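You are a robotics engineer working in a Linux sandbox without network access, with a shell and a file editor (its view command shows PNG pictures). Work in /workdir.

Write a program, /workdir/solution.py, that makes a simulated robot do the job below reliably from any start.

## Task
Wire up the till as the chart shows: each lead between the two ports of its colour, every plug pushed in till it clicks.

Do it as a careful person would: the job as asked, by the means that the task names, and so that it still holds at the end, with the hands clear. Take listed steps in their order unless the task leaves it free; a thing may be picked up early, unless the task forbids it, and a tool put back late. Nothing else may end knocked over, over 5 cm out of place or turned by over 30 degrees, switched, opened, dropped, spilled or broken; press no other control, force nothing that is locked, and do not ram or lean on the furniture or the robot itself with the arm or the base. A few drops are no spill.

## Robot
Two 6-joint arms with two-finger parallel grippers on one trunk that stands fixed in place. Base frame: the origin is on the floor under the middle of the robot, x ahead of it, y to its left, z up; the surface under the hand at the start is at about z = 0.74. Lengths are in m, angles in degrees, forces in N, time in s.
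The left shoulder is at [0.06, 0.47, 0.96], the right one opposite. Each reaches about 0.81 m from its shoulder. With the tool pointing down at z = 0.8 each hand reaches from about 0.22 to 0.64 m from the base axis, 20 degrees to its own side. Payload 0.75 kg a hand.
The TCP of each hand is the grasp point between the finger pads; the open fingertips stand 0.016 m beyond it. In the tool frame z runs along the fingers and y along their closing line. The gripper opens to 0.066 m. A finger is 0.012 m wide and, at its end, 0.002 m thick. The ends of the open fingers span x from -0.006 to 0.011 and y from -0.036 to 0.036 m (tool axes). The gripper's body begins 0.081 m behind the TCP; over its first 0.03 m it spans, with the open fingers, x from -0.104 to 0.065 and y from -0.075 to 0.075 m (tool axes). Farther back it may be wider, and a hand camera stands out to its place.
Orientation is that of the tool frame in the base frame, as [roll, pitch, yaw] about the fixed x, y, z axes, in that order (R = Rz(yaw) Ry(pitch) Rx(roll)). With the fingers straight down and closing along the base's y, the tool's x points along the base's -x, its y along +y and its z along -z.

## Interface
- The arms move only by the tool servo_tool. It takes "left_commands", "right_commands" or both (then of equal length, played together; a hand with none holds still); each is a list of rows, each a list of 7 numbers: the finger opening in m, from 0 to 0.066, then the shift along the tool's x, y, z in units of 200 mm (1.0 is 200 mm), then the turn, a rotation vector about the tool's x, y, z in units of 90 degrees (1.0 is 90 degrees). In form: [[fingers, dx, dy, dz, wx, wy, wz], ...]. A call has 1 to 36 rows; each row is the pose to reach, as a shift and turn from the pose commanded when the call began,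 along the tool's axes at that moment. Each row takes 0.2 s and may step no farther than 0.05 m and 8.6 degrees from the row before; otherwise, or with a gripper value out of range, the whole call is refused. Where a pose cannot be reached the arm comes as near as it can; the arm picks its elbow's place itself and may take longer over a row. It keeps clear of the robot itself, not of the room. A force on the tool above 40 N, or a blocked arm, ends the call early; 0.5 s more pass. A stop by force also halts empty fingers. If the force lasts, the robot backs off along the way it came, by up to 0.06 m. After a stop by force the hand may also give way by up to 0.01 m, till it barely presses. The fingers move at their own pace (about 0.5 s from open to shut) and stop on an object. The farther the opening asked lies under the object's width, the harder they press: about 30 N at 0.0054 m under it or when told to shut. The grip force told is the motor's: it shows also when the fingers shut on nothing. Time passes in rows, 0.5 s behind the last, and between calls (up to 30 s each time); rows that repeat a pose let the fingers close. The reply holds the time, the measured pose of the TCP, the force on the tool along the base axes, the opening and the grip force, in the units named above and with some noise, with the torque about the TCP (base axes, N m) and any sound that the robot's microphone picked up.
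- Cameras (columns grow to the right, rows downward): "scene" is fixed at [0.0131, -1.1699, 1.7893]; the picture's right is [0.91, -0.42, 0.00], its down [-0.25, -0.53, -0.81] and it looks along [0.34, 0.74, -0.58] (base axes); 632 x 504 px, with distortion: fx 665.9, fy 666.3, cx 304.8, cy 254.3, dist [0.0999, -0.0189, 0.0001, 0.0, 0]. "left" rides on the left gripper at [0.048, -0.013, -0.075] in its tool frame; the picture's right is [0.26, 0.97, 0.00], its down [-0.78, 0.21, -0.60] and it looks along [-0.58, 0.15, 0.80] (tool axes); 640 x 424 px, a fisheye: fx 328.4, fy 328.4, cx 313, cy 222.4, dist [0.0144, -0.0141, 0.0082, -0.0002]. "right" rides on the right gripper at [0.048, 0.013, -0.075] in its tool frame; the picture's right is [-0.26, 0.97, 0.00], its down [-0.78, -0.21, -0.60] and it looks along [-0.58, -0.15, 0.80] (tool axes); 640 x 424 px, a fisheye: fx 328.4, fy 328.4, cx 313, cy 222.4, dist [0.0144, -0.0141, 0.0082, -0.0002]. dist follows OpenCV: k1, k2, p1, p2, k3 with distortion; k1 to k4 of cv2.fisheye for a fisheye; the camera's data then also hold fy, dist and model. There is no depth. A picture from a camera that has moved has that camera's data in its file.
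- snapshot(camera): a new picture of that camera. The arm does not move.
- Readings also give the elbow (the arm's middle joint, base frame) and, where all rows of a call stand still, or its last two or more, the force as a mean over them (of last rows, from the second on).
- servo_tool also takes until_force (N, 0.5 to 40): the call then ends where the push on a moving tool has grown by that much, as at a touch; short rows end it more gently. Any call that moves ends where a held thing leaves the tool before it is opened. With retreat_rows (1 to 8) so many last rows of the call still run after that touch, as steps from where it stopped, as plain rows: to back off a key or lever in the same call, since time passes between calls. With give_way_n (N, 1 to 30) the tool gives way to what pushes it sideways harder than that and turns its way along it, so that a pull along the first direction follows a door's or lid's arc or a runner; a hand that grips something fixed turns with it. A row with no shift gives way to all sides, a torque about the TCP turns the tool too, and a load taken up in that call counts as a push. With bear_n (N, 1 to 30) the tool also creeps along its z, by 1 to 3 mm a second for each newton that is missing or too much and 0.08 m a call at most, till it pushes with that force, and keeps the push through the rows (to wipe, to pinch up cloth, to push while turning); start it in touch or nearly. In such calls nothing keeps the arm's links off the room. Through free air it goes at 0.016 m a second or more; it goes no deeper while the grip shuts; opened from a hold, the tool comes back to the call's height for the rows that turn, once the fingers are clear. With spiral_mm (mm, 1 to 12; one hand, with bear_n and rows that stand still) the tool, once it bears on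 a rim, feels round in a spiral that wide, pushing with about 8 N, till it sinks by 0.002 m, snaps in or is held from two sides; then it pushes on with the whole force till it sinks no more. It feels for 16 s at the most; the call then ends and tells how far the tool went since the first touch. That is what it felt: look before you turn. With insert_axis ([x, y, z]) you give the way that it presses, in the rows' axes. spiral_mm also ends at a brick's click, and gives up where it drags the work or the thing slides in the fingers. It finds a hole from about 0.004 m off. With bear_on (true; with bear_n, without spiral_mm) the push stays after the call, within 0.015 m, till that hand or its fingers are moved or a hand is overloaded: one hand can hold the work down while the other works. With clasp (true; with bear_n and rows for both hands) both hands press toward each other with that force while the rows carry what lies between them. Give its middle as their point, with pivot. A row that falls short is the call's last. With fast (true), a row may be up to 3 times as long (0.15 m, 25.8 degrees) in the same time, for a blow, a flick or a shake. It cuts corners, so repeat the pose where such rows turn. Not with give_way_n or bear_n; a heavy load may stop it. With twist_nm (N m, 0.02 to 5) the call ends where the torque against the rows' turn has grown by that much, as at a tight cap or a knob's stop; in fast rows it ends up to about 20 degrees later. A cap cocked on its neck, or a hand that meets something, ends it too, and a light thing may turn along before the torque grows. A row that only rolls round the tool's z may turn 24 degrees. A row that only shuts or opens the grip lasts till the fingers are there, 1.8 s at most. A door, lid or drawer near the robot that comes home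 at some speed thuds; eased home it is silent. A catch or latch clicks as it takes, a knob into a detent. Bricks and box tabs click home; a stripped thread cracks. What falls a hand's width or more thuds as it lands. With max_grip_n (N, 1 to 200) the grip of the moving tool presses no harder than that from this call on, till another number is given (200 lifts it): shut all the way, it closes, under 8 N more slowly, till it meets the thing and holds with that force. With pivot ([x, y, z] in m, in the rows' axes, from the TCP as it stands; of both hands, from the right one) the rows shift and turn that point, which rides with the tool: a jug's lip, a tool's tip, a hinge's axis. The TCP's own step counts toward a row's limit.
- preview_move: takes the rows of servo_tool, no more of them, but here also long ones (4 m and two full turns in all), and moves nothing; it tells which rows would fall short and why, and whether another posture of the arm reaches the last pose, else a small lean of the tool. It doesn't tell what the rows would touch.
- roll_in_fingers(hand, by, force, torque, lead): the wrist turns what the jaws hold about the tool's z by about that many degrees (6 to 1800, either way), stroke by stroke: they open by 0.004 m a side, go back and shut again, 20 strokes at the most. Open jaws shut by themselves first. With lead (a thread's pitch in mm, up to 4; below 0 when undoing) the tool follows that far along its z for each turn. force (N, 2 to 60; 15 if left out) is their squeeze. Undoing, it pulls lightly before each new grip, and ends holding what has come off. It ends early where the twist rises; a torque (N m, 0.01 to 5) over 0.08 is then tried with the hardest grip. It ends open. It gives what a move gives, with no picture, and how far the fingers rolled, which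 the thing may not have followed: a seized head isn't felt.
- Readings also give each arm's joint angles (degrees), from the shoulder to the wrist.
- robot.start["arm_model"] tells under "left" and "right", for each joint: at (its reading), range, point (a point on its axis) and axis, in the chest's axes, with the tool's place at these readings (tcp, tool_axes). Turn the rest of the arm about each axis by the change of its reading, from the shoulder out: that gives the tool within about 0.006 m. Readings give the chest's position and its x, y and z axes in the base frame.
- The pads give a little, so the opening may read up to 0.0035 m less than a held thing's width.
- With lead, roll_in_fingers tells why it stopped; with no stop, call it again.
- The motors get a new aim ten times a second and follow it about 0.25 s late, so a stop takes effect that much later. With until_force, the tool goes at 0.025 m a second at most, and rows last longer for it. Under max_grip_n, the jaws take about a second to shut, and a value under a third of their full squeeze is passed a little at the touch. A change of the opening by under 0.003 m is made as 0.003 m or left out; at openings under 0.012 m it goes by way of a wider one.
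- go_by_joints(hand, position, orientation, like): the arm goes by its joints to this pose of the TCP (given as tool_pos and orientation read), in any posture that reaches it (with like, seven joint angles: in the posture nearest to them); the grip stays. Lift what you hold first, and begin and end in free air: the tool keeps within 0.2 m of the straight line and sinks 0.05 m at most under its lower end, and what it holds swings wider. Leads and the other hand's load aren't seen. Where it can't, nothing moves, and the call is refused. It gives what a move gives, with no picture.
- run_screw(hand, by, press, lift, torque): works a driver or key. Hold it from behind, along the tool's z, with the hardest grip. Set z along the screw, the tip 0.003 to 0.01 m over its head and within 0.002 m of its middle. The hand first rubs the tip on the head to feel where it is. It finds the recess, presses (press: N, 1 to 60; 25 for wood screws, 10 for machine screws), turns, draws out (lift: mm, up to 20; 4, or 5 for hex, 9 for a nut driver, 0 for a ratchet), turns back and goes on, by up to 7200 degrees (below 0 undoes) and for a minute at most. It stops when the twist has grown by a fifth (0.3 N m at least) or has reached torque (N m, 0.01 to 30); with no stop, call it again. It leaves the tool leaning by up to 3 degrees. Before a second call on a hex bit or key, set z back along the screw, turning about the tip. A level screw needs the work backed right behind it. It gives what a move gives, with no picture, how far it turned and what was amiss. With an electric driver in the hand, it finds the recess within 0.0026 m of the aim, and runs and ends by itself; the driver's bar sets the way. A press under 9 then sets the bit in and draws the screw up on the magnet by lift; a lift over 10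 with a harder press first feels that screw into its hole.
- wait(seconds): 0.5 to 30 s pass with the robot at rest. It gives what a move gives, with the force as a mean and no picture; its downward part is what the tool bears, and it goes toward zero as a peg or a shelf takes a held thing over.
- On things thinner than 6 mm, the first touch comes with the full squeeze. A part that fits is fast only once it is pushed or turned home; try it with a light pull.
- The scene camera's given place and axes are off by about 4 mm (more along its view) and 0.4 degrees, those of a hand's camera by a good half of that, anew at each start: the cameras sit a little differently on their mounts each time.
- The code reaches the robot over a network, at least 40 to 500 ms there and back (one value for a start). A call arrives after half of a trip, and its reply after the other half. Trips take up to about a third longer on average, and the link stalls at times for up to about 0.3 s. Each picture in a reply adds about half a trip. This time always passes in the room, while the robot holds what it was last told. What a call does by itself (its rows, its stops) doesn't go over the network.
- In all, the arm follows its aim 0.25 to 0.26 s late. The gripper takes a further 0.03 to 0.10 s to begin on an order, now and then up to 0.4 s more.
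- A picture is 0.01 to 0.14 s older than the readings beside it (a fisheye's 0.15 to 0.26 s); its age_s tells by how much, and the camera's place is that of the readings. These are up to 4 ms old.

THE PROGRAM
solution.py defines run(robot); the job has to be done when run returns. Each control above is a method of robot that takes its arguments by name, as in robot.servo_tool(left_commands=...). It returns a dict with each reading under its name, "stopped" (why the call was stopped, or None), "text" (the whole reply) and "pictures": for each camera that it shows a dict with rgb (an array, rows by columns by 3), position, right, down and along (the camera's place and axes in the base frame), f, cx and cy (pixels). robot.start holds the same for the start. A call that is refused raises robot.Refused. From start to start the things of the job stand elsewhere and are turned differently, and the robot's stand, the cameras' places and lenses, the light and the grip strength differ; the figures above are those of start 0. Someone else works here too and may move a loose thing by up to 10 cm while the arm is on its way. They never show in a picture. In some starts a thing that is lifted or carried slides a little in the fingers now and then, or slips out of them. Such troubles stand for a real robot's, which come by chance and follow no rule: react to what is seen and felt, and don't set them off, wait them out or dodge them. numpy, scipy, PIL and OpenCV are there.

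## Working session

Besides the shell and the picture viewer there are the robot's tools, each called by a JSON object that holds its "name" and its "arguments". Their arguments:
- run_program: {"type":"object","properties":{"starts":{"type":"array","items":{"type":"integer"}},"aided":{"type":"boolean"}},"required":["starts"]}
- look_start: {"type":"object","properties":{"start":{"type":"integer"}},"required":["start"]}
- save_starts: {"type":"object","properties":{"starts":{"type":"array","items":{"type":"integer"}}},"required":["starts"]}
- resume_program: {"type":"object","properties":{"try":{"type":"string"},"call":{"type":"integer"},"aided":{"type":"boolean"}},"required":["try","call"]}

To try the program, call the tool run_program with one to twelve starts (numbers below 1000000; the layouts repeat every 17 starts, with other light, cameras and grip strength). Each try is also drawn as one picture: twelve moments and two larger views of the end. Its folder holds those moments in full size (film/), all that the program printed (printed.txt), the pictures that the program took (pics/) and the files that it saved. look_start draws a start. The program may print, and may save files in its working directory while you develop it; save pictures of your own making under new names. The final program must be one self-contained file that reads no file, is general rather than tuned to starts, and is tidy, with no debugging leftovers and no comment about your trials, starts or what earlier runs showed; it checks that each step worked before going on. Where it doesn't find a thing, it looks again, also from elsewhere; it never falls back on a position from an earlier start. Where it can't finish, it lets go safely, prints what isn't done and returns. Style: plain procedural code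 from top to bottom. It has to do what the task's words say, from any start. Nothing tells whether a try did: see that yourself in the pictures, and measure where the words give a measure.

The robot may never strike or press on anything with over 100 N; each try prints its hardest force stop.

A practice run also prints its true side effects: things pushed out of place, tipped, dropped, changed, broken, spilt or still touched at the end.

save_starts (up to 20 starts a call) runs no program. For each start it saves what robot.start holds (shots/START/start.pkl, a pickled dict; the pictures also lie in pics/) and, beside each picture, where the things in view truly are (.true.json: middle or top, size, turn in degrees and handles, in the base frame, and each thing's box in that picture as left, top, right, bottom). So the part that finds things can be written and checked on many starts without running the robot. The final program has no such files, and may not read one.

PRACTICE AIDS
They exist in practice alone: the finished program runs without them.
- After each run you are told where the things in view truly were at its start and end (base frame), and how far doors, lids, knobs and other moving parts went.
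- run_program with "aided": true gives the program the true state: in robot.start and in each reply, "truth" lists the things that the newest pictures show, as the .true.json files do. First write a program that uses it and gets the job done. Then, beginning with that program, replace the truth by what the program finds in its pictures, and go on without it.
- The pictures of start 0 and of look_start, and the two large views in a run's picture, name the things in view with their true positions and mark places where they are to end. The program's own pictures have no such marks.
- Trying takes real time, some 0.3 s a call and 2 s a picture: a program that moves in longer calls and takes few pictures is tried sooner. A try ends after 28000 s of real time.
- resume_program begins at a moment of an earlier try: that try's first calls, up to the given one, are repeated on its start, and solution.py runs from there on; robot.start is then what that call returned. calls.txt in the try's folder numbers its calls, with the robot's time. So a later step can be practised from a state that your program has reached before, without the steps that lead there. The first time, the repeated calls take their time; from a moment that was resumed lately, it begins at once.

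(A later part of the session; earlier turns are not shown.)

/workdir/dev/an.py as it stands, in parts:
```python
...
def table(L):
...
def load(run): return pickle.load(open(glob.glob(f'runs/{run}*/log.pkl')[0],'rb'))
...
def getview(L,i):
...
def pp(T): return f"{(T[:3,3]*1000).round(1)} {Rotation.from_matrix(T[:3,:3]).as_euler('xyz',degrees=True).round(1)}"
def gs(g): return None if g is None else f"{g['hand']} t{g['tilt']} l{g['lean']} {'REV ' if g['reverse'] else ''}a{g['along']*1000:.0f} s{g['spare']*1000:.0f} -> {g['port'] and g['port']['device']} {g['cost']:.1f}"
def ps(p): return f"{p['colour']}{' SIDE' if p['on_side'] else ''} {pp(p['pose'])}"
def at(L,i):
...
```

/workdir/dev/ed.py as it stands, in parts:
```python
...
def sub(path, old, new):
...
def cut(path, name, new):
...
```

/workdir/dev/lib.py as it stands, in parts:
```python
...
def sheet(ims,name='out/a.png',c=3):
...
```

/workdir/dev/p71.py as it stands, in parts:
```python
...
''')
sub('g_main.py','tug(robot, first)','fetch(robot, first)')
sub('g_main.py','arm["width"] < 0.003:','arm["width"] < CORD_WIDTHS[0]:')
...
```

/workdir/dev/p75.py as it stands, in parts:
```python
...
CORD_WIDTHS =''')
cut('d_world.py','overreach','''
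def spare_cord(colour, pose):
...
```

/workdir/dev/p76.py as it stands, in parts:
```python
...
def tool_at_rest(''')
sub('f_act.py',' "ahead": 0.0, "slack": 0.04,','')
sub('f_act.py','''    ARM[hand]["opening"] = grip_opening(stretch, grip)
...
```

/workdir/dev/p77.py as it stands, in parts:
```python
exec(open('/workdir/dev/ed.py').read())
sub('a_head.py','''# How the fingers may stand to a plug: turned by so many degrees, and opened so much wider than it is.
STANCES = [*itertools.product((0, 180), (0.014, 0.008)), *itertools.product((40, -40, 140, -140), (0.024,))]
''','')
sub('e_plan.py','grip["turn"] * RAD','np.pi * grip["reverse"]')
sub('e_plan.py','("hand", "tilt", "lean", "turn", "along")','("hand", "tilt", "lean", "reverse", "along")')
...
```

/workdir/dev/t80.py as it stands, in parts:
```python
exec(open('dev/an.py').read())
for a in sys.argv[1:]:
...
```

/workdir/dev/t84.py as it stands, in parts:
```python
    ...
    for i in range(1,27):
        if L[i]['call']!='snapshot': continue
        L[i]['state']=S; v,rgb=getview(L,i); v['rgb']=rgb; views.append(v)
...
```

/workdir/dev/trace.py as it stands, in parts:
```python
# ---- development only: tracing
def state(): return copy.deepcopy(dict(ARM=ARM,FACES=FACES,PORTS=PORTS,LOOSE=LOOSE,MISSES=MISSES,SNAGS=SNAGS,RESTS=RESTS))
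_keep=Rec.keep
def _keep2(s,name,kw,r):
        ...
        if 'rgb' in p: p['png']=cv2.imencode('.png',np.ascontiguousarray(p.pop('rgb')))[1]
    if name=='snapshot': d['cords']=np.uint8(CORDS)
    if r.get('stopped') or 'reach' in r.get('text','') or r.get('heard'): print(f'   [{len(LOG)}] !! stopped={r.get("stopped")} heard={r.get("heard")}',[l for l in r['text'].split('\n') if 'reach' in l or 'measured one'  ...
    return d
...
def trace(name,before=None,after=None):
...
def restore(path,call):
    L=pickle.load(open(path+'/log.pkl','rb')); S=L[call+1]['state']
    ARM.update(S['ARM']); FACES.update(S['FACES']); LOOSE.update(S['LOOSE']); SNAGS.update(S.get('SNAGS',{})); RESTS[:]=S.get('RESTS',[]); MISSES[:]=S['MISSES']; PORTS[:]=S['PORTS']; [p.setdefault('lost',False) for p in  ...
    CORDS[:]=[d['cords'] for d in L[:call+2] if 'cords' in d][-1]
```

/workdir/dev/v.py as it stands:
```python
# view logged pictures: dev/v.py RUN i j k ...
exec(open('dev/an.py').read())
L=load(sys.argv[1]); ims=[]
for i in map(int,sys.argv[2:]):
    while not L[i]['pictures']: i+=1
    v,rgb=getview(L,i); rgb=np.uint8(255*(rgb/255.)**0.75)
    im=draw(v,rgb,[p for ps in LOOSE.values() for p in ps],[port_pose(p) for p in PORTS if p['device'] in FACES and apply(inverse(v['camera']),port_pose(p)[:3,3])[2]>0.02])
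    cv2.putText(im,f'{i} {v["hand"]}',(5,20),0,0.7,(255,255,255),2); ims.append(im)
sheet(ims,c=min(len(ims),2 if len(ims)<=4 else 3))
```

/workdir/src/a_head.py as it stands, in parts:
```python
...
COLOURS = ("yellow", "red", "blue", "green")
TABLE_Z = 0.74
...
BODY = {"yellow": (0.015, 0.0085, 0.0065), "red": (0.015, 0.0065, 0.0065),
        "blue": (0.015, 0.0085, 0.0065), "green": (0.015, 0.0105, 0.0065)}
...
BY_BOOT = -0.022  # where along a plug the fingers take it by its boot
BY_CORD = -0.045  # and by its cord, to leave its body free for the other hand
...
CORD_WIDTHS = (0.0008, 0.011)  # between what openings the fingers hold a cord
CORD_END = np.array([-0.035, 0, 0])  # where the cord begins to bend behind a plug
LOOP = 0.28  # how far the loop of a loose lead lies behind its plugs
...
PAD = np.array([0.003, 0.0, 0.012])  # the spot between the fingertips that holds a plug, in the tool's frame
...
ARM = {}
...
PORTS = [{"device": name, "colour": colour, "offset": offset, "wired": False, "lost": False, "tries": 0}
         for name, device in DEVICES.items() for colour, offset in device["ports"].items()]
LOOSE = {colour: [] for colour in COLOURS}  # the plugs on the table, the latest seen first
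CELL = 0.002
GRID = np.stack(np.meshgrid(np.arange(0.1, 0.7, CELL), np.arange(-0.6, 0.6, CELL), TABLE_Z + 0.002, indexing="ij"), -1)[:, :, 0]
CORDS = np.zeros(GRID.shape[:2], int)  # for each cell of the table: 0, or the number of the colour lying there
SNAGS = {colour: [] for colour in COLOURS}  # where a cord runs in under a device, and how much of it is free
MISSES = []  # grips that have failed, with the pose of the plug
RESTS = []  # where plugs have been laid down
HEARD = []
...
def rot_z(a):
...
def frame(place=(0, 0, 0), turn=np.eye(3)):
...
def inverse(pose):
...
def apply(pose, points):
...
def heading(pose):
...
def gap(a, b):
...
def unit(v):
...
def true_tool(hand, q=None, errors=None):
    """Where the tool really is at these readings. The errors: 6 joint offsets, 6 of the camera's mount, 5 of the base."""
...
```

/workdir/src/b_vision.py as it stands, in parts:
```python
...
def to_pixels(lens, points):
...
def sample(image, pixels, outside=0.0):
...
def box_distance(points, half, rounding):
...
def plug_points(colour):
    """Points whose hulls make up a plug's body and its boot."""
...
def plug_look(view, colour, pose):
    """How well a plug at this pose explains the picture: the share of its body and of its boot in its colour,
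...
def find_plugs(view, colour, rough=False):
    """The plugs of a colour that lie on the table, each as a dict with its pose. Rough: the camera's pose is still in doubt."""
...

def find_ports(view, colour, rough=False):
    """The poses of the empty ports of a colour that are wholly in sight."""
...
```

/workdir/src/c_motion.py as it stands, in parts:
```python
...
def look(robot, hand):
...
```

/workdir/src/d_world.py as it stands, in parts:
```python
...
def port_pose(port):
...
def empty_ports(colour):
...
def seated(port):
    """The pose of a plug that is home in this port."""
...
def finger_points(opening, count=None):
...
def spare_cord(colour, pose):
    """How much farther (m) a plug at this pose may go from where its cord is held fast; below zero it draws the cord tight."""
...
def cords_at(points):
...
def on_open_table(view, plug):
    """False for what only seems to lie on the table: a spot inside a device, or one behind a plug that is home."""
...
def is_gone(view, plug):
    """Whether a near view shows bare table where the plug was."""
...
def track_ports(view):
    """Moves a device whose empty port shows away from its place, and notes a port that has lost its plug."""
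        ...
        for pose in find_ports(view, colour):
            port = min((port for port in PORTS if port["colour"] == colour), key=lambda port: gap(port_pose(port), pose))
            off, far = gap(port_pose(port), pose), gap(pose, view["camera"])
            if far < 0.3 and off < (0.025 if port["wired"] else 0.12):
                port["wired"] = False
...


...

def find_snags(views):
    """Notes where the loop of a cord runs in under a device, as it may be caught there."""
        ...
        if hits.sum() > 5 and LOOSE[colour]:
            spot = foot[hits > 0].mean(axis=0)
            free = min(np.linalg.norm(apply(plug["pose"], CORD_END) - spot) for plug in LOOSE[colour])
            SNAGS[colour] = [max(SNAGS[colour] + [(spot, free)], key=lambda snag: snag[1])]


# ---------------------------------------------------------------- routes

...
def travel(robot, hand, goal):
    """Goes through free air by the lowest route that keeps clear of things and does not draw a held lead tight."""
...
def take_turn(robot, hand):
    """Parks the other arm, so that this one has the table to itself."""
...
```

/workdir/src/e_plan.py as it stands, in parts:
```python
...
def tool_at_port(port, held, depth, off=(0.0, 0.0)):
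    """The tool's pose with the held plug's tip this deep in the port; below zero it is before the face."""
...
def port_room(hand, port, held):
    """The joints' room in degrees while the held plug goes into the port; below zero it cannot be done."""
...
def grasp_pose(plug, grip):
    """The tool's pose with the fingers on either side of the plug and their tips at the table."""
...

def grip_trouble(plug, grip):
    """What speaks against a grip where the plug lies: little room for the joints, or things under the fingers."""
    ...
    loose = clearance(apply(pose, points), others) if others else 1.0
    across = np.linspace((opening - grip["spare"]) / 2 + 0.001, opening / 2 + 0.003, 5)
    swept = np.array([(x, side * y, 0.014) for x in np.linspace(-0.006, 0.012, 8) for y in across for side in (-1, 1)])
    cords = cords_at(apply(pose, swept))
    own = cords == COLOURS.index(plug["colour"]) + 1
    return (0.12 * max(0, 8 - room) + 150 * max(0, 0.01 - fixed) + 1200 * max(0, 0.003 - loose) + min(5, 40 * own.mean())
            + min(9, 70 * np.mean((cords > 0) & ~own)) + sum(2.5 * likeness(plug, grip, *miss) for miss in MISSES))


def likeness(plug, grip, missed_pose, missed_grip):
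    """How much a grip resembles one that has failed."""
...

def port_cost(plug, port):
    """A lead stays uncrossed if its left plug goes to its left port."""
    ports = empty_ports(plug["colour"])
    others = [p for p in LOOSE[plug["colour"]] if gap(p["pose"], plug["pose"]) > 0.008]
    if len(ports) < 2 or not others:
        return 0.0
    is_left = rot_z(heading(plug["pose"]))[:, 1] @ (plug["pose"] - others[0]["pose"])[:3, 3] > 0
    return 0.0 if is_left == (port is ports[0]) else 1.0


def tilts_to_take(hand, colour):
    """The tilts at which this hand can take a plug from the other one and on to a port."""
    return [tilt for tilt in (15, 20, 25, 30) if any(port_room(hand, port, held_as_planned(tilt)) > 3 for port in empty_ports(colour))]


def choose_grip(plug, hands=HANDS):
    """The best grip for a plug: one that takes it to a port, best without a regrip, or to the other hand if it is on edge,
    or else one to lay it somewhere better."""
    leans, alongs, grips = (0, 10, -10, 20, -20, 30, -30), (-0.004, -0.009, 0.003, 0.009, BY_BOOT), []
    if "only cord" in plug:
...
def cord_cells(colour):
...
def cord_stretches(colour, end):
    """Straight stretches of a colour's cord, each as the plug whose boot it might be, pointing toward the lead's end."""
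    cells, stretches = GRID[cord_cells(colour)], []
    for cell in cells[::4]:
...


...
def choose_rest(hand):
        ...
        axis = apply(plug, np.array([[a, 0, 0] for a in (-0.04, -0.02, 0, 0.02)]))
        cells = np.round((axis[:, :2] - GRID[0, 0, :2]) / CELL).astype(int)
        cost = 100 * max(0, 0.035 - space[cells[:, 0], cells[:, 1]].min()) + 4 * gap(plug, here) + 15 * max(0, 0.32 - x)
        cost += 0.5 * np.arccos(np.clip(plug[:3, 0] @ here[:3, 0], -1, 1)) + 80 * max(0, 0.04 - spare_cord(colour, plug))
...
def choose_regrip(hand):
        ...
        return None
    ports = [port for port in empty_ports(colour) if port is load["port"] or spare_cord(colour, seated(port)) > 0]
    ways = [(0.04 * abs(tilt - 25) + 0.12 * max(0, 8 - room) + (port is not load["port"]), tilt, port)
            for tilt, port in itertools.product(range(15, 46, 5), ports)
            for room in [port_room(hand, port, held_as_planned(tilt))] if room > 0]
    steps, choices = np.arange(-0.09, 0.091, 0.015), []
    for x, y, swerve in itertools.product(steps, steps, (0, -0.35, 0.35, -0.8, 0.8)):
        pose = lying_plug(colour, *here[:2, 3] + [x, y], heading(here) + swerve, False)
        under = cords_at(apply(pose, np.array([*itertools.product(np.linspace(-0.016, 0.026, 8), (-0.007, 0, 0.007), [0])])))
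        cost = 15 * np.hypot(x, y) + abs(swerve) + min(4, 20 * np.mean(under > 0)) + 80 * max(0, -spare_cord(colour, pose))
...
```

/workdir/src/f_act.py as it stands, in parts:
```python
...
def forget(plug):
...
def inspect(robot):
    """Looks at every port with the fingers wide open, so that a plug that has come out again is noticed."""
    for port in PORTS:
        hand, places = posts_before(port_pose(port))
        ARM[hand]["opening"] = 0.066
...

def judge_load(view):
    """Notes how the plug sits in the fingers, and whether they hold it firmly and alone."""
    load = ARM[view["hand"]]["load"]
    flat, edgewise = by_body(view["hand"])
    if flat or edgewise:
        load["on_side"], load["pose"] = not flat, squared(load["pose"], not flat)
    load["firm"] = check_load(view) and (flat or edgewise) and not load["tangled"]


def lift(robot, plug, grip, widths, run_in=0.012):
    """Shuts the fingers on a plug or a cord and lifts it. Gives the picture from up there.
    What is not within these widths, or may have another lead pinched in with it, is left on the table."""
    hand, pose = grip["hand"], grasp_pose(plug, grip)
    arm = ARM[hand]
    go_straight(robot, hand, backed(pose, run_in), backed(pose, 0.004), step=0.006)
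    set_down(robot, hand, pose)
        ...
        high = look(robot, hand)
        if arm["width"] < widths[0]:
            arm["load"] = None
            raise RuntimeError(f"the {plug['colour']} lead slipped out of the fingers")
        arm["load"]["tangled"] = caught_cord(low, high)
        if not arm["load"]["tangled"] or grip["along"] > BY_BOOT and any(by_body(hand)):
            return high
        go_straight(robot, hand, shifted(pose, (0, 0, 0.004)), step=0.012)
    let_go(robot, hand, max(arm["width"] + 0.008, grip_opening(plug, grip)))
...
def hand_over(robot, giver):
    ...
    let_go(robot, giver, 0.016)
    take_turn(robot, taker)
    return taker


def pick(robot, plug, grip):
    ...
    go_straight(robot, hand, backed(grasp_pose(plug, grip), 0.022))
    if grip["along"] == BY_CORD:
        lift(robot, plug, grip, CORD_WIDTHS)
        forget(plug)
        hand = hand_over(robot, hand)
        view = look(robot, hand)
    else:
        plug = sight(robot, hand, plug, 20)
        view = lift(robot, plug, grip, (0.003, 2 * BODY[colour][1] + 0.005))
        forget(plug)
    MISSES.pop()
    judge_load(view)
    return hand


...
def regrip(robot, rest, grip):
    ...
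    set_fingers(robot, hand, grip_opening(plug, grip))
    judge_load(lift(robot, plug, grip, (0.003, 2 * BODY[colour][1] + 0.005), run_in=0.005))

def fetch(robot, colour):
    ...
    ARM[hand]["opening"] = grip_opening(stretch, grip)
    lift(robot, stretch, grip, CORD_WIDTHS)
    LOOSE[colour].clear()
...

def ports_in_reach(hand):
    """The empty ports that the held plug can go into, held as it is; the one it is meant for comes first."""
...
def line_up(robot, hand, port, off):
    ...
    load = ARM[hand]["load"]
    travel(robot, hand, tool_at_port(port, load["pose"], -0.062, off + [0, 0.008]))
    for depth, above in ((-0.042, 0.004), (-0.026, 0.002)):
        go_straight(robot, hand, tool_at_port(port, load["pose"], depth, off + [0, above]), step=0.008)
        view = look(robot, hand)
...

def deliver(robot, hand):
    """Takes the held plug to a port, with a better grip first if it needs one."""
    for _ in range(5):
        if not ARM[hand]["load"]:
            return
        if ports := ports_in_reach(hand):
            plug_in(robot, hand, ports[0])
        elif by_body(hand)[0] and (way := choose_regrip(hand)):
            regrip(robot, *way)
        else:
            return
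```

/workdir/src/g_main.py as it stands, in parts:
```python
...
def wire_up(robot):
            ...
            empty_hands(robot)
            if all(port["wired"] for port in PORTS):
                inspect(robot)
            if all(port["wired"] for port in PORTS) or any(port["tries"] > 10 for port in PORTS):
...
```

View /workdir/out/a.png

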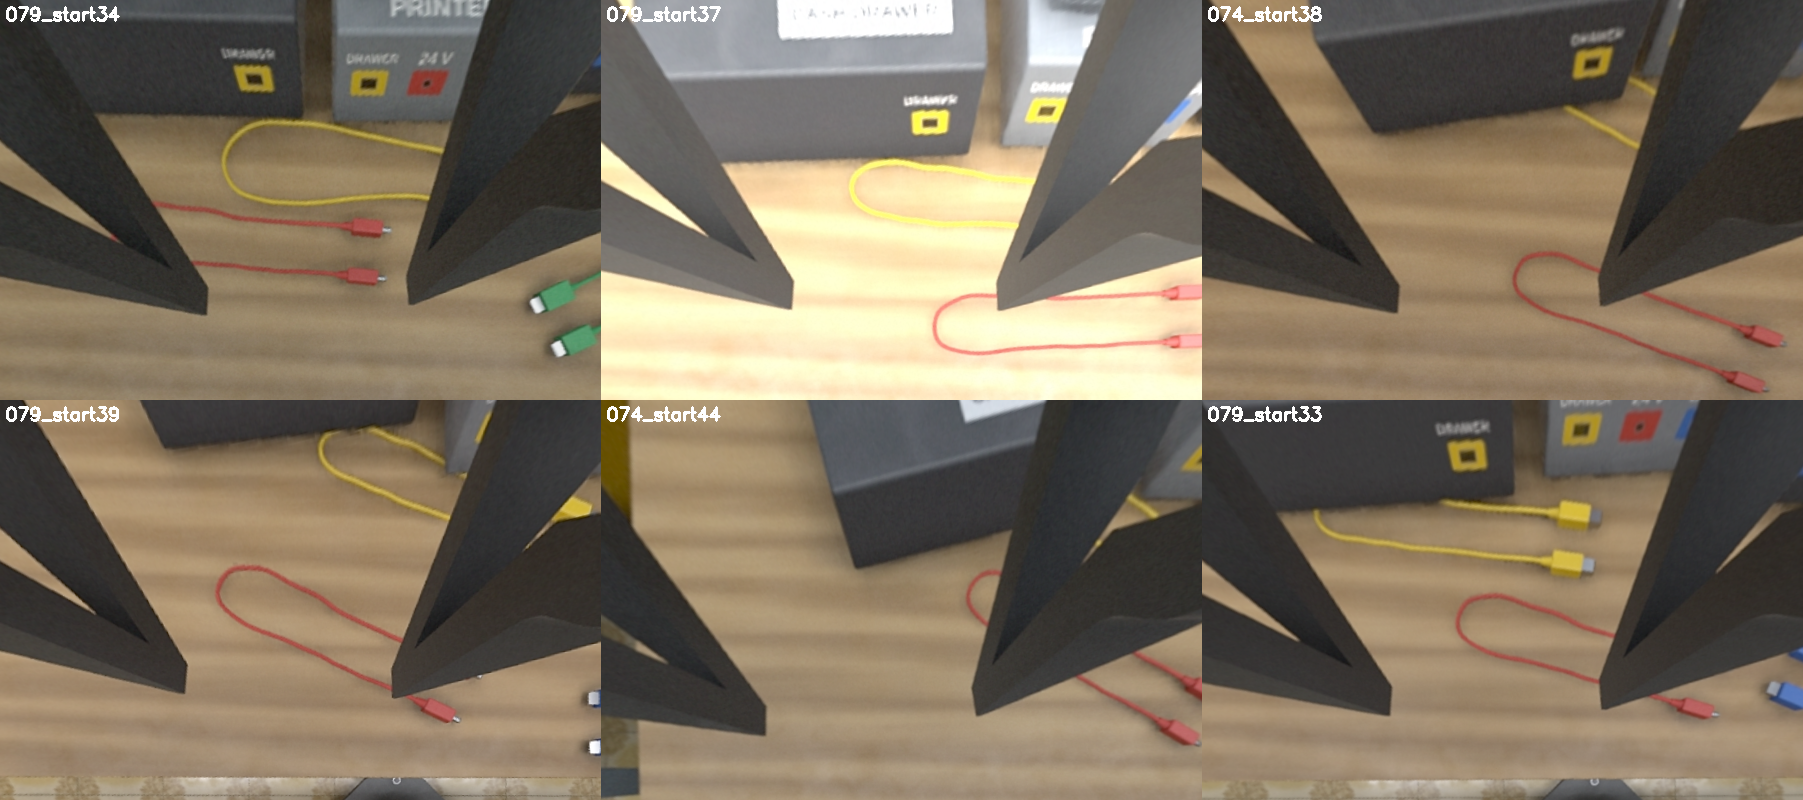

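```bash
cd /workdir; cp -r src src_bak_079; cat dev/ed.py dev/t80.py; cat > dev/e1.py <<'EOF'
exec(open('/workdir/dev/ed.py').read())
sub('a_head.py','''CORD_END = np.array''','''THICKNESS = {"yellow": 0.004, "red": 0.00375, "blue": 0.00375, "green": 0.00375}  # of the cords, as they show in pictures
CORD_END = np.array''')
sub('a_head.py','''SNAGS = {''','''RISES = np.zeros(GRID.shape)  # and how far above the table that cord runs
SNAGS = {''')
sub('b_vision.py','''def find_ports(view''','''def raised_cord(view, colour):
    """Points along a colour's cord where it runs through the air near by. How thick it looks tells how far off it is."""
    rays, outs = view["edges"][colour]
    near = -0.26 * rays @ view["camera"][2, :3] > view["camera"][2, 3] - TABLE_Z
    rays, outs = rays[near], outs[near]
    apart = cdist(rays, rays)
    facing = (outs @ outs.T < -0.93) & (apart ** 2 - (outs @ rays.T) ** 2 < (1.2 / view["lens"]["f"]) ** 2) & (outs @ rays.T < -0.006)
    pairs = [(i, np.where(facing[i], apart[i], np.inf).argmin()) for i in np.nonzero(facing.any(axis=1))[0]]
    points = apply(view["camera"], np.array([unit(rays[i] + rays[j]) * THICKNESS[colour] / apart[i, j] for i, j in pairs]).reshape(-1, 3))
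    return points[(abs(points[:, 2] - TABLE_Z - 0.035) < 0.021) & (np.linalg.norm(points - view["camera"][:3, 3], axis=1) < 0.19)]


def find_ports(view''')
cut('d_world.py','cords_at','''def cells_of(points):
    cells = np.round((points[..., :2] - GRID[0, 0, :2]) / CELL).astype(int).clip(0, np.array(CORDS.shape) - 1)
    return cells[..., 0], cells[..., 1]
''')
cut('d_world.py','take_in','''def map_cords(view, bodies):
    """Brings the map of the cords up to date. The bodies tell, colour by colour, where the picture shows loose plugs."""
    eye, into = view["camera"][:3, 3], inverse(view["camera"])
    flat, near = to_pixels(view["lens"], apply(into, GRID)), np.linalg.norm(GRID - eye, axis=-1) < 0.31
    mapped = to_pixels(view["lens"], apply(into, GRID + RISES))
    CORDS[near & (sample(view["wood"] | bodies.any(axis=0), mapped) > 0.5)] = 0
    for number, (colour, body) in enumerate(zip(COLOURS, bodies), 1):
        raised = raised_cord(view, colour)
        plates = [apply(port_pose(port), np.array([-out, 0, 0])) for port in PORTS if port["colour"] == colour
                  for out in (0, 0.012, 0.024)[:3 if port["wired"] else 1]]
        aside = np.linalg.norm(np.cross(unit(raised - eye)[:, None], np.array(plates) - eye), axis=-1).min(axis=1) > 0.019
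        raised = raised[aside & (sample(body, to_pixels(view["lens"], apply(into, raised))) < 0.5)]
        aloft = np.zeros(body.shape, np.uint8)
        for pixel in to_pixels(view["lens"], apply(into, raised)):
            cv2.circle(aloft, np.int32(pixel).tolist(), 10, 1, -1)
        CORDS[(CORDS == number) & (sample(aloft, mapped) > 0.5)] = 0
        lying = near & (sample(view["mask"][colour] & ~body & (aloft == 0), flat) > 0.5)
        CORDS[lying], RISES[lying] = number, 0
        for shift in itertools.product((-0.001, 0.001), (-0.001, 0.001), [0]):
            cells = cells_of(raised + shift)
            CORDS[cells], RISES[cells] = number, (raised - GRID[cells]) * [0, 0, 1]


def take_in(view):
    """Brings the devices, the loose plugs and the map of the cords up to date. Gives the plugs that the view shows."""
    track_ports(view)
    shown, bodies = [], np.zeros((len(COLOURS), *view["wood"].shape), bool)
    for colour, body in zip(COLOURS, bodies):
        seen = [plug for plug in find_plugs(view, colour) if on_open_table(view, plug)]
        seen.sort(key=lambda plug: -plug["merit"])
        known = [plug for plug in LOOSE[colour] if not is_gone(view, plug)]
        LOOSE[colour] = []
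        for plug in [plug for plug in seen if gap(plug["pose"], view["camera"]) < 0.31] + known + seen:
            apart = all(gap(plug["pose"], other["pose"]) > 0.013 for other in LOOSE[colour])
            if apart and len(LOOSE[colour]) < len(empty_ports(colour)):
                LOOSE[colour].append(plug)
                body |= ndimage.binary_dilation(plug_look(view, colour, plug["pose"])[2], iterations=4)
        shown += seen
    map_cords(view, bodies)
    return shown
''')
sub('e_plan.py','''    across = np.linspace((opening - grip["spare"]) / 2 + 0.001, opening / 2 + 0.003, 5)
    swept = np.array([(x, side * y, 0.014) for x in np.linspace(-0.006, 0.012, 8) for y in across for side in (-1, 1)])
    cords = cords_at(apply(pose, swept))
    own = cords == COLOURS.index(plug["colour"]) + 1
    return (0.12 * max(0, 8 - room) + 150 * max(0, 0.01 - fixed) + 1200 * max(0, 0.003 - loose) + min(5, 40 * own.mean())
            + min(9, 70 * np.mean((cords > 0) & ~own)) + sum(2.5 * likeness(plug, grip, *miss) for miss in MISSES))
''','''    return (0.12 * max(0, 8 - room) + 150 * max(0, 0.01 - fixed) + 1200 * max(0, 0.003 - loose)
            + cord_trouble(plug["colour"], pose, opening, grip["spare"]) + sum(2.5 * likeness(plug, grip, *miss) for miss in MISSES))
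''')
sub('e_plan.py','''def grip_trouble(plug''','''def cord_trouble(colour, pose, opening, spare):
    """How much cord the fingertips meet on their way to this pose and as they shut. The lead's own counts less where it lies flat."""
    cells = np.nonzero(CORDS)
    rises, local = RISES[cells][:, 2], apply(inverse(pose), GRID[cells] + RISES[cells])
    off = box_distance(np.c_[local[:, 0] - PAD[0], abs(local[:, 1]) - opening / 2 + spare / 4 - 0.002], (0.009, spare / 4 + 0.001), 0)
    met = np.clip(1 - off / (0.0003 + 0.15 * rises), 0, 1)
    own = (CORDS[cells] == COLOURS.index(colour) + 1) & (rises == 0)
    return min(5, 0.55 * met[own].sum()) + min(9, met[~own].sum())


def grip_trouble(plug''')
sub('e_plan.py','''        under = cords_at(apply(pose, np.array([*itertools.product(np.linspace(-0.016, 0.026, 8), (-0.007, 0, 0.007), [0])])))''','''        under = CORDS[cells_of(apply(pose, np.array([*itertools.product(np.linspace(-0.016, 0.026, 8), (-0.007, 0, 0.007), [0])])))]''')
sub('e_plan.py','''        cells = np.round((axis[:, :2] - GRID[0, 0, :2]) / CELL).astype(int)
        cost = 100 * max(0, 0.035 - space[cells[:, 0], cells[:, 1]].min())''','''        cost = 100 * max(0, 0.035 - space[cells_of(axis)].min())''')
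sub('e_plan.py','''    cells, stretches = GRID[cord_cells(colour)], []''','''    cells, stretches = GRID[cord_cells(colour) & (RISES[..., 2] == 0)], []''')
EOF
python dev/e1.py; grep -n cords_at src/*.py
cat > dev/t85.py <<'EOF'
# replay take_in over the snapshots a..b with the present code; draw the cord map and the grips
exec(open('dev/an.py').read())
ims=[]
for arg in sys.argv[1:]:
    run,r=arg.split('@'); a,b=map(int,r.split('-')); L=load(run); at(L,a); RISES[:]=0
    for i in range(a,b+1):
        if L[i]['call']!='snapshot': continue
        v,rgb=getview(L,i)
        if ARM[v['hand']]['load']: continue
        t=time.time(); take_in(v); last=v; lrgb=rgb
    MISSES.clear()
    c=last['camera'][:3,3]+0.12*last['camera'][:3,2]
    for p in [p for ps_ in LOOSE.values() for p in ps_ if np.linalg.norm(p['pose'][:2,3]-c[:2])<0.09]:
        print(arg,ps(p),gs(choose_grip(p)))
    col=np.array([[60,60,60],[0,220,220],[0,0,230],[230,80,0],[0,200,0]],np.uint8)[CORDS]
    col[(RISES[...,2]>0)&(CORDS>0)]|=np.uint8(150)
    i0,j0=cells_of(c); i0=max(i0,53); j0=max(j0,80); im=cv2.resize(col[i0-53:i0+53,j0-80:j0+80][::-1,::-1],None,fx=4,fy=4,interpolation=0)
    for p in [p for ps_ in LOOSE.values() for p in ps_]:
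        for part in plug_points(p['colour']):
            P=(apply(p['pose'],part)[:,:2]-GRID[i0+52,j0+79,:2])/CELL*-4+2
            cv2.polylines(im,[cv2.convexHull(np.int32(P[:,::-1]))],True,(255,0,255),1)
    cv2.putText(im,arg,(5,20),0,0.6,(255,255,255),2); ims+=[np.uint8(255*(lrgb/255.)**0.75)[:,:,::-1],im]
sheet(ims,c=4 if len(ims)>4 else 2)
EOF
python dev/t85.py 079_start34@76-193 079_start34@76-344 079_start33@226-394 074_start34@100-217
```

```text
import re
def sub(path, old, new):
    path='/workdir/src/'+path; s=open(path).read(); assert s.count(old)==1,(path,old,s.count(old)); open(path,'w').write(s.replace(old,new))
def cut(path, name, new):
    path='/workdir/src/'+path; s=open(path).read(); m=re.search(r'^def '+name+r'\(.*?(?=^def |^# ----|\Z)',s,re.S|re.M); assert m,name
    open(path,'w').write(s[:m.start()]+(new.strip('\n')+'\n\n\n' if new else '')+s[m.end():])
exec(open('dev/an.py').read())
for a in sys.argv[1:]:
    run,i=a.split('@'); L=load(run); i=int(i); at(L,i+1)
    for h in HANDS:
        ld=ARM[h]['load']
        if ld:
            t=time.time(); w=choose_regrip(h); print(a,h,ld['colour'],pp(true_tool(h)@ld['pose']),'->',w and (pp(w[0]@ld['pose']),gs(dict(w[1],cost=0))),'%.1fs'%(time.time()-t))
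079_start34@76-193 red [342.4 197.9 747. ] [  0.2   0.3 -96.3] left t25 l0 a-4 s14 -> printer 1.0
079_start34@76-193 red [390.4 192.3 746.9] [  0.3   1.8 -95.5] left t15 l0 a3 s8 -> printer 1.2
079_start34@76-344 red [390.6 195.  746.7] [   0.3    0.1 -100. ] left t15 l0 a-9 s8 -> None 4.8
079_start33@226-394 yellow [407.  310.9 751.1] [ -4.   -1.4 -43.8] left t15 l0 a-4 s14 -> printer 0.6
```

View /workdir/out/a.png

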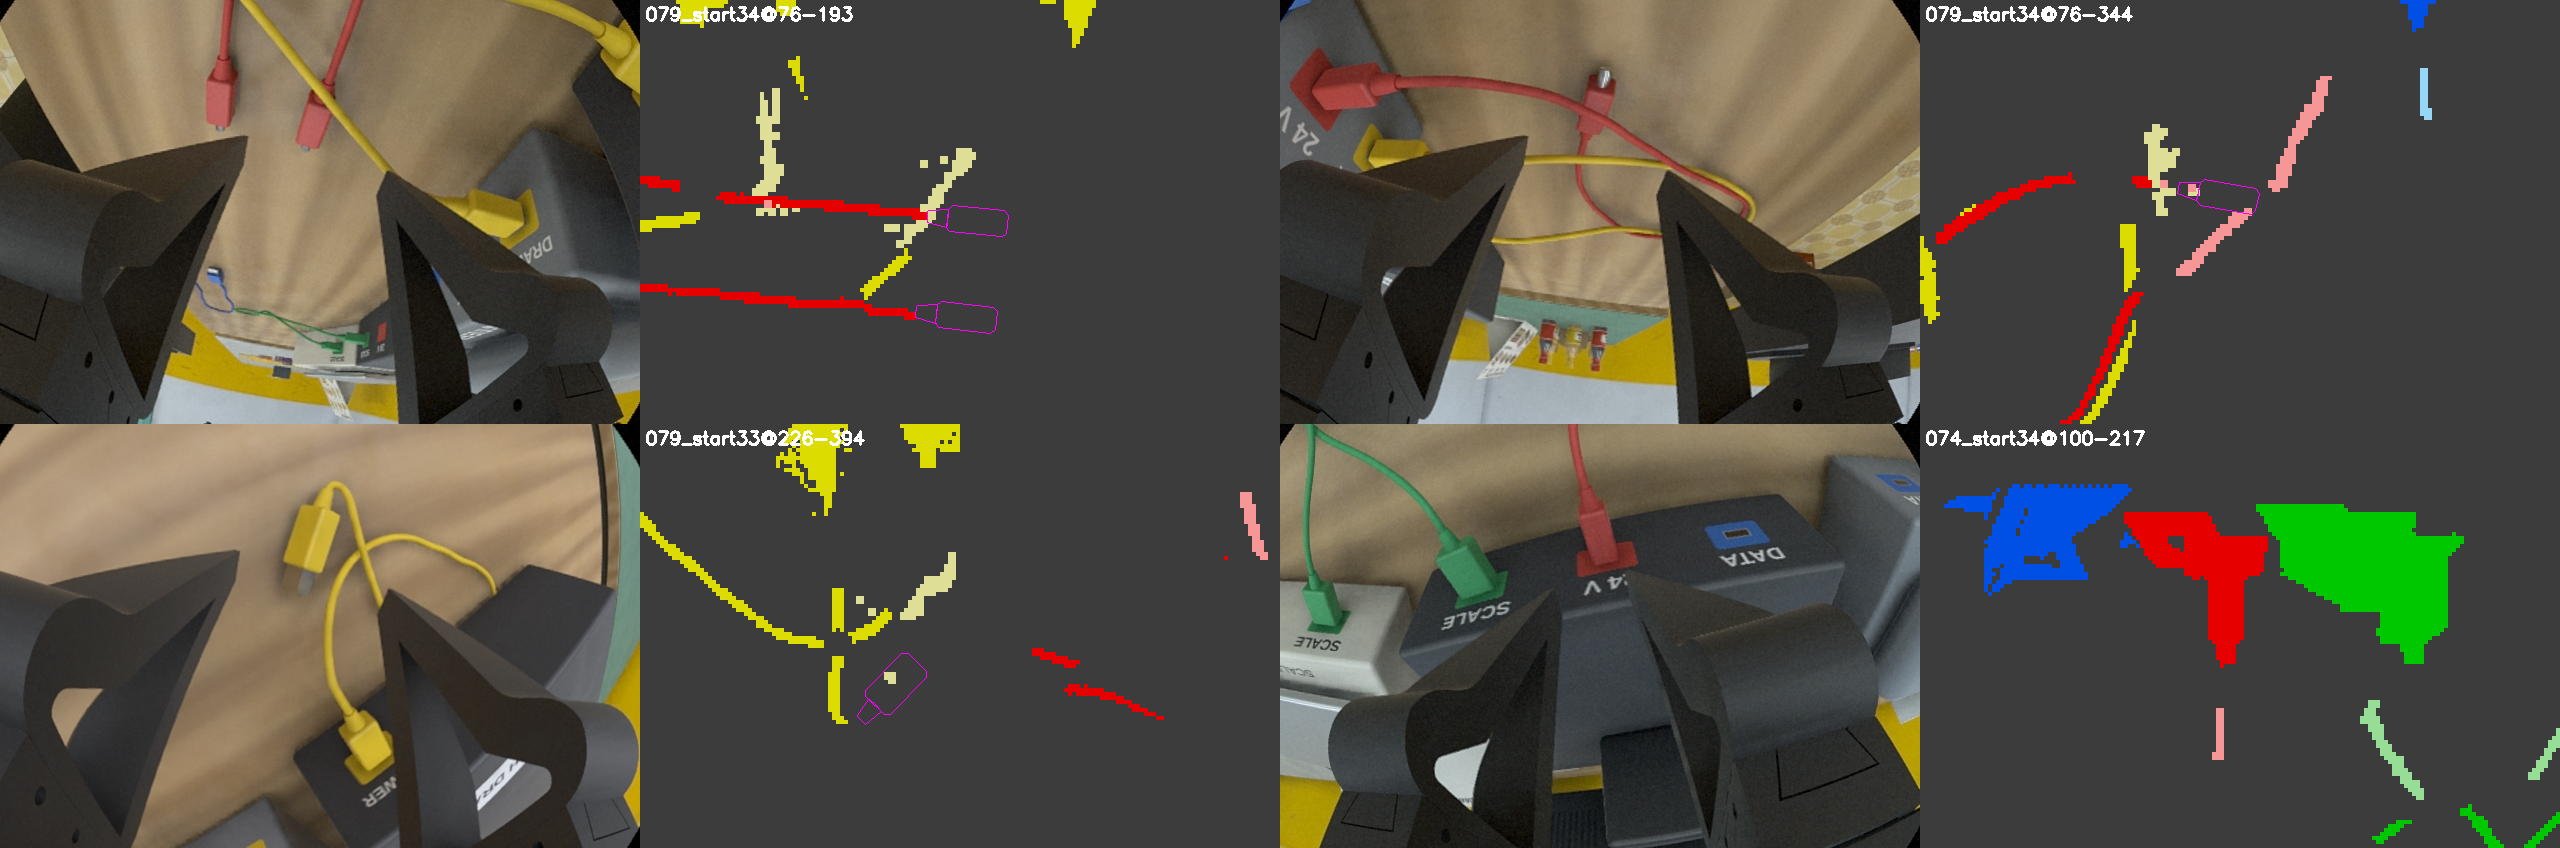

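```bash
cd /workdir; cat > dev/e2.py <<'EOF'
exec(open('/workdir/dev/ed.py').read())
sub('b_vision.py','''    return points[(abs(points[:, 2] - TABLE_Z - 0.035) < 0.021) & (np.linalg.norm(points - view["camera"][:3, 3], axis=1) < 0.19)]
''','''    points = points[(abs(points[:, 2] - TABLE_Z - 0.035) < 0.021) & (np.linalg.norm(points - view["camera"][:3, 3], axis=1) < 0.19)]
    return points[(cdist(points, points) < 0.004).sum(axis=1) > 10]
''')
sub('a_head.py','''MISSES = []''','''ENDS = {}  # where the left and the right plug of such a lead lay at first
MISSES = []''')
sub('d_world.py','''            spot = foot[hits > 0].mean(axis=0)
''','''            spot = (foot[hits > 0].min(axis=0) + foot[hits > 0].max(axis=0)) / 2
''')
sub('d_world.py','''key=lambda snag: snag[1])]
''','''key=lambda snag: snag[1])]
            poses = [plug["pose"] for plug in LOOSE[colour]]
            ENDS[colour] = poses if lies_left(poses[0], poses[-1]) else poses[::-1]
''')
sub('d_world.py','''def find_snags(''','''def lies_left(pose, other):
    """Whether the plug at this pose lies left of the other one, looking the way it points."""
    return rot_z(heading(pose))[:, 1] @ (pose - other)[:3, 3] > 0


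def find_snags(''')
cut('e_plan.py','port_cost','''def port_cost(plug, port):
    """A lead stays uncrossed if its left plug goes to its left port. One that is caught may not reach its ports otherwise;
    there the plug that has moved least tells which end is which."""
    colour, ports = plug["colour"], empty_ports(plug["colour"])
    pair = [plug["pose"]] + [p["pose"] for p in LOOSE[colour] if gap(p["pose"], plug["pose"]) > 0.008][:1]
    if len(ports) < 2 or len(pair) < 2:
        return 0.0
    if len(ENDS.get(colour, ())) < 2:
        return 1.0 * (lies_left(*pair) != (port is ports[0]))
    _, which, side = min((gap(pose, end), which, side) for which, pose in enumerate(pair) for side, end in enumerate(ENDS[colour]))
    return 6.0 * ((which == side) != (port is ports[0]))


def ports_for(load):
    """The empty ports that a held plug may go to; the one it is meant for comes first."""
    if load["port"] and SNAGS[load["colour"]]:
        return [load["port"]]
    return sorted(empty_ports(load["colour"]), key=lambda port: port is not load["port"])
''')
sub('e_plan.py','''    ports = [port for port in empty_ports(colour) if port is load["port"] or spare_cord(colour, seated(port)) > 0]
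''','')
sub('e_plan.py','''            for tilt, port in itertools.product(range(15, 46, 5), ports)
''','''            for tilt, port in itertools.product(range(15, 46, 5), ports_for(load))
''')
sub('e_plan.py','(0, -0.35, 0.35, -0.8, 0.8)','(0, -0.35, 0.35, -0.8, 0.8, -1.3, 1.3)')
cut('f_act.py','ports_in_reach','''def bite(hand):
    """How far (m) the fingertips reach below the middle of the held plug."""
    return -apply(inverse(ARM[hand]["load"]["pose"]), finger_points(0, 4))[:, 2].min()


def ports_in_reach(hand):
    """The ports that the held plug can go into, held as it is."""
    load = ARM[hand]["load"]
    if not load["firm"] or load["on_side"] or bite(hand) < -0.002 or load["pose"][0, 0] > -0.55 or load["pose"][2, 0] < 0.05:
        return []
    return [port for port in ports_for(load) if port_room(hand, port, load["pose"]) > -1]
''')
cut('f_act.py','deliver','''def deliver(robot, hand):
    """Takes the held plug to a port, with a better grip first if it needs one."""
    for count in range(5):
        if not ARM[hand]["load"]:
            return
        ports = ports_in_reach(hand)
        if (not ports or count == 0 and bite(hand) < 0.0015) and by_body(hand)[0] and (way := choose_regrip(hand)):
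            regrip(robot, *way)
        elif ports:
            plug_in(robot, hand, ports[0])
        else:
            return
''')
sub('f_act.py','''    travel(robot, hand, tool_at_port(port, load["pose"], -0.062, off + [0, 0.008]))
    for depth, above in ((-0.042, 0.004), (-0.026, 0.002)):
''','''    tight = spare_cord(load["colour"], seated(port) @ frame((-0.07, 0, 0))) < 0
    depths = (-0.043, -0.032, -0.024) if tight else (-0.062, -0.042, -0.026)
    travel(robot, hand, tool_at_port(port, load["pose"], depths[0], off + [0, 0.008]))
    for depth, above in zip(depths[1:], (0.004, 0.002)):
''')
cut('f_act.py','judge_load','''def judge_load(view):
    """Notes how the plug sits in the fingers, and whether they hold it firmly and alone. False if it does not show there."""
    load = ARM[view["hand"]]["load"]
    flat, edgewise = by_body(view["hand"])
    if flat or edgewise:
        load["on_side"], load["pose"] = not flat, squared(load["pose"], not flat)
    shows = check_load(view)
    load["firm"] = shows and (flat or edgewise) and not load["tangled"]
    return shows
''')
sub('f_act.py','''def lift(robot, plug, grip, widths, run_in=0.012):
    """Shuts the fingers on a plug or a cord and lifts it. Gives the picture from up there.
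    What is not within these widths, or may have another lead pinched in with it, is left on the table."""
    hand, pose = grip["hand"], grasp_pose(plug, grip)
    arm = ARM[hand]
''','''def lift(robot, plug, grip, run_in=0.012):
    """Shuts the fingers on a plug or a cord and lifts it.
    What has the wrong width, does not show as the plug or may have another lead pinched in with it is left on the table."""
    hand, pose = grip["hand"], grasp_pose(plug, grip)
    arm, by_cord = ARM[hand], grip["along"] == BY_CORD or "only cord" in plug
    widths = CORD_WIDTHS if by_cord else (0.003 if grip["along"] == BY_BOOT else 0.007, 2 * BODY[plug["colour"]][1] + 0.005)
''')
sub('f_act.py','''        if arm["width"] < widths[0]:
            arm["load"] = None''','''        if arm["width"] < CORD_WIDTHS[0]:
            arm["load"] = None''')
sub('f_act.py','''        if not arm["load"]["tangled"] or grip["along"] > BY_BOOT and any(by_body(hand)):
            return high
''','''        if (by_cord or judge_load(high)) and not arm["load"]["tangled"] or grip["along"] > BY_BOOT and any(by_body(hand)):
            return
''')
sub('f_act.py','''    if grip["along"] == BY_CORD:
        lift(robot, plug, grip, CORD_WIDTHS)
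        forget(plug)
        hand = hand_over(robot, hand)
        view = look(robot, hand)
    else:
        plug = sight(robot, hand, plug, 20)
        view = lift(robot, plug, grip, (0.003, 2 * BODY[colour][1] + 0.005))
        forget(plug)
    MISSES.pop()
    judge_load(view)
    return hand
''','''    if grip["along"] != BY_CORD:
        plug = sight(robot, hand, plug, 20)
    lift(robot, plug, grip)
    forget(plug)
    if grip["along"] == BY_CORD:
        hand = hand_over(robot, hand)
    MISSES.pop()
    return hand
''')
sub('f_act.py','''    take_turn(robot, taker)
    return taker
''','''    take_turn(robot, taker)
    judge_load(look(robot, taker))
    return taker
''')
sub('f_act.py','''    judge_load(lift(robot, plug, grip, (0.003, 2 * BODY[colour][1] + 0.005), run_in=0.005))''','''    lift(robot, plug, grip, run_in=0.005)''')
sub('f_act.py','''    lift(robot, stretch, grip, CORD_WIDTHS)''','''    lift(robot, stretch, grip)''')
sub('f_act.py','''so that a plug that has come out again is noticed."""
''','''so that a plug that has come out again is noticed."""
    HEARD.clear()
''')
sub('g_main.py','''            if all(port["wired"] for port in PORTS):
                inspect(robot)''','''            if all(port["wired"] for port in PORTS) or "pop" in " ".join(HEARD):
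                inspect(robot)''')
EOF
python dev/e2.py
sed -i "s/SNAGS=SNAGS,RESTS=RESTS/SNAGS=SNAGS,RESTS=RESTS,ENDS=ENDS/; s/d\['cords'\]=np.uint8(CORDS)/d['cords']=np.uint8(CORDS); d['rises']=np.uint8(RISES[...,2]*1000)/; s/RESTS\[:\]=S.get('RESTS',\[\]);/RESTS[:]=S.get('RESTS',[]); ENDS.update(S.get('ENDS',{}));/" dev/trace.py dev/an.py
cat >> dev/an.py <<'EOF'
    RISES[...,2]=([0]+[d['rises']/1000 for d in L[:i+3] if 'rises' in d])[-1]
EOF
python - <<'EOF'
s=open('/workdir/dev/trace.py').read()
s=s.replace("    CORDS[:]=[d['cords'] for d in L[:call+2] if 'cords' in d][-1]\n","    CORDS[:]=[d['cords'] for d in L[:call+2] if 'cords' in d][-1]; RISES[...,2]=([0]+[d['rises']/1000 for d in L[:call+2] if 'rises' in d])[-1]\n")
open('/workdir/dev/trace.py','w').write(s)
EOF
tail -4 dev/an.py
cat > dev/t86.py <<'EOF'
exec(open('dev/an.py').read())
L=load('079_start33'); at(L,134)
spot=np.array([0.513,0.348,0.742]); SNAGS['yellow']=[(spot,0.123)]
ld=ARM['left']['load']; print(bite('left'),ld['port'])
t=time.time(); w=choose_regrip('left'); print(pp(true_tool('left')@ld['pose']),'->',w and (pp(w[0]@ld['pose']),gs(dict(w[1],cost=0))),'%.1fs'%(time.time()-t))
EOF
python dev/t86.py
cat > dev/t87.py <<'EOF'
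# empty ports seen near ports that are wired
exec(open('dev/an.py').read())
for run in sys.argv[1:]:
    L=load(run); n=0
    for i in range(30,len(L)):
        if L[i]['call']!='snapshot' or ARM and any(a['load'] for a in L[i]['state']['ARM'].values()): continue
        if not any(p['wired'] for p in L[i]['state']['PORTS']): continue
        v,rgb=getview(L,i); n+=1
        for colour in COLOURS:
            for pose in find_ports(v,colour):
                port=min((p for p in PORTS if p['colour']==colour),key=lambda p:gap(port_pose(p),pose))
                if port['wired'] and gap(pose,v['camera'])<0.3: print(run,i,port['device'],colour,'off %.3f far %.3f'%(gap(port_pose(port),pose),gap(pose,v['camera'])),pp(pose))
    print(run,n)
EOF
python dev/t87.py 079_start34 079_start33 079_start37 079_start39 074_start38 074_start44
```

```text
def ps(p): return f"{p['colour']}{' SIDE' if p['on_side'] else ''} {pp(p['pose'])}"
def at(L,i):
    setstate(L[i]['state']); CORDS[:]=[d['cords'] for d in L[:i+3] if 'cords' in d][-1]
    RISES[...,2]=([0]+[d['rises']/1000 for d in L[:i+3] if 'rises' in d])[-1]
-0.001511333863348889 {'device': 'cash drawer', 'colour': 'yellow', 'offset': -0.085, 'wired': False, 'lost': False, 'tries': 0}
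[495.  205.6 794. ] [ 19.3   0.1 -98. ] -> ('[405.  265.6 747. ] [  0.  -0. -98.]', 'left t25 l0 a-4 s4 -> cash drawer 0.0') 0.4s
079_start34 410 printer red off 0.038 far 0.263 [468.4 173.9 785.5] [ 0. -0. -9.]
079_start34 412 printer red off 0.038 far 0.218 [467.9 174.5 785.7] [ 0.1 -0.  -9.1]
079_start34 414 printer red off 0.040 far 0.176 [466.7 175.8 786.6] [ 0.1 -0.  -8.7]
079_start34 485 printer red off 0.039 far 0.241 [467.7 175.2 786. ] [ 0. -0. -9.]
079_start34 487 printer red off 0.040 far 0.212 [466.9 175.5 786.2] [-0.  -0.1 -8.9]
079_start34 489 printer red off 0.039 far 0.218 [467.6 175.3 786.1] [ 0.  -0.1 -8.8]
079_start34 491 printer red off 0.039 far 0.232 [467.9 175.4 785.7] [-0.  -0.1 -8.8]
079_start34 494 printer red off 0.039 far 0.268 [468.9 176.2 784.1] [-0.  -0.1 -8.9]
079_start34 69
079_start33 889 cash drawer yellow off 0.098 far 0.195 [447.8 218.3 784.2] [ -0.1   0.1 -69.3]
079_start33 135
079_start37 46
079_start39 48
074_start38 50
074_start44 77
```

```bash
cd /workdir; python - <<'EOF'
exec(open('/workdir/dev/ed.py').read())
sub('d_world.py','''            port = min((port for port in PORTS if port["colour"] == colour), key=lambda port: gap(port_pose(port), pose))
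''','''            port = min((p for p in PORTS if p["colour"] == colour), key=lambda p: gap(port_pose(p), pose) + 0.05 * p["wired"])
''')
sub('d_world.py','(0.025 if port["wired"] else 0.12)','(0.06 if port["wired"] else 0.12)')
EOF
python dev/v.py 079_start34 375 378 383 386 390 393 394 398 404
```

```text
(no output)
```

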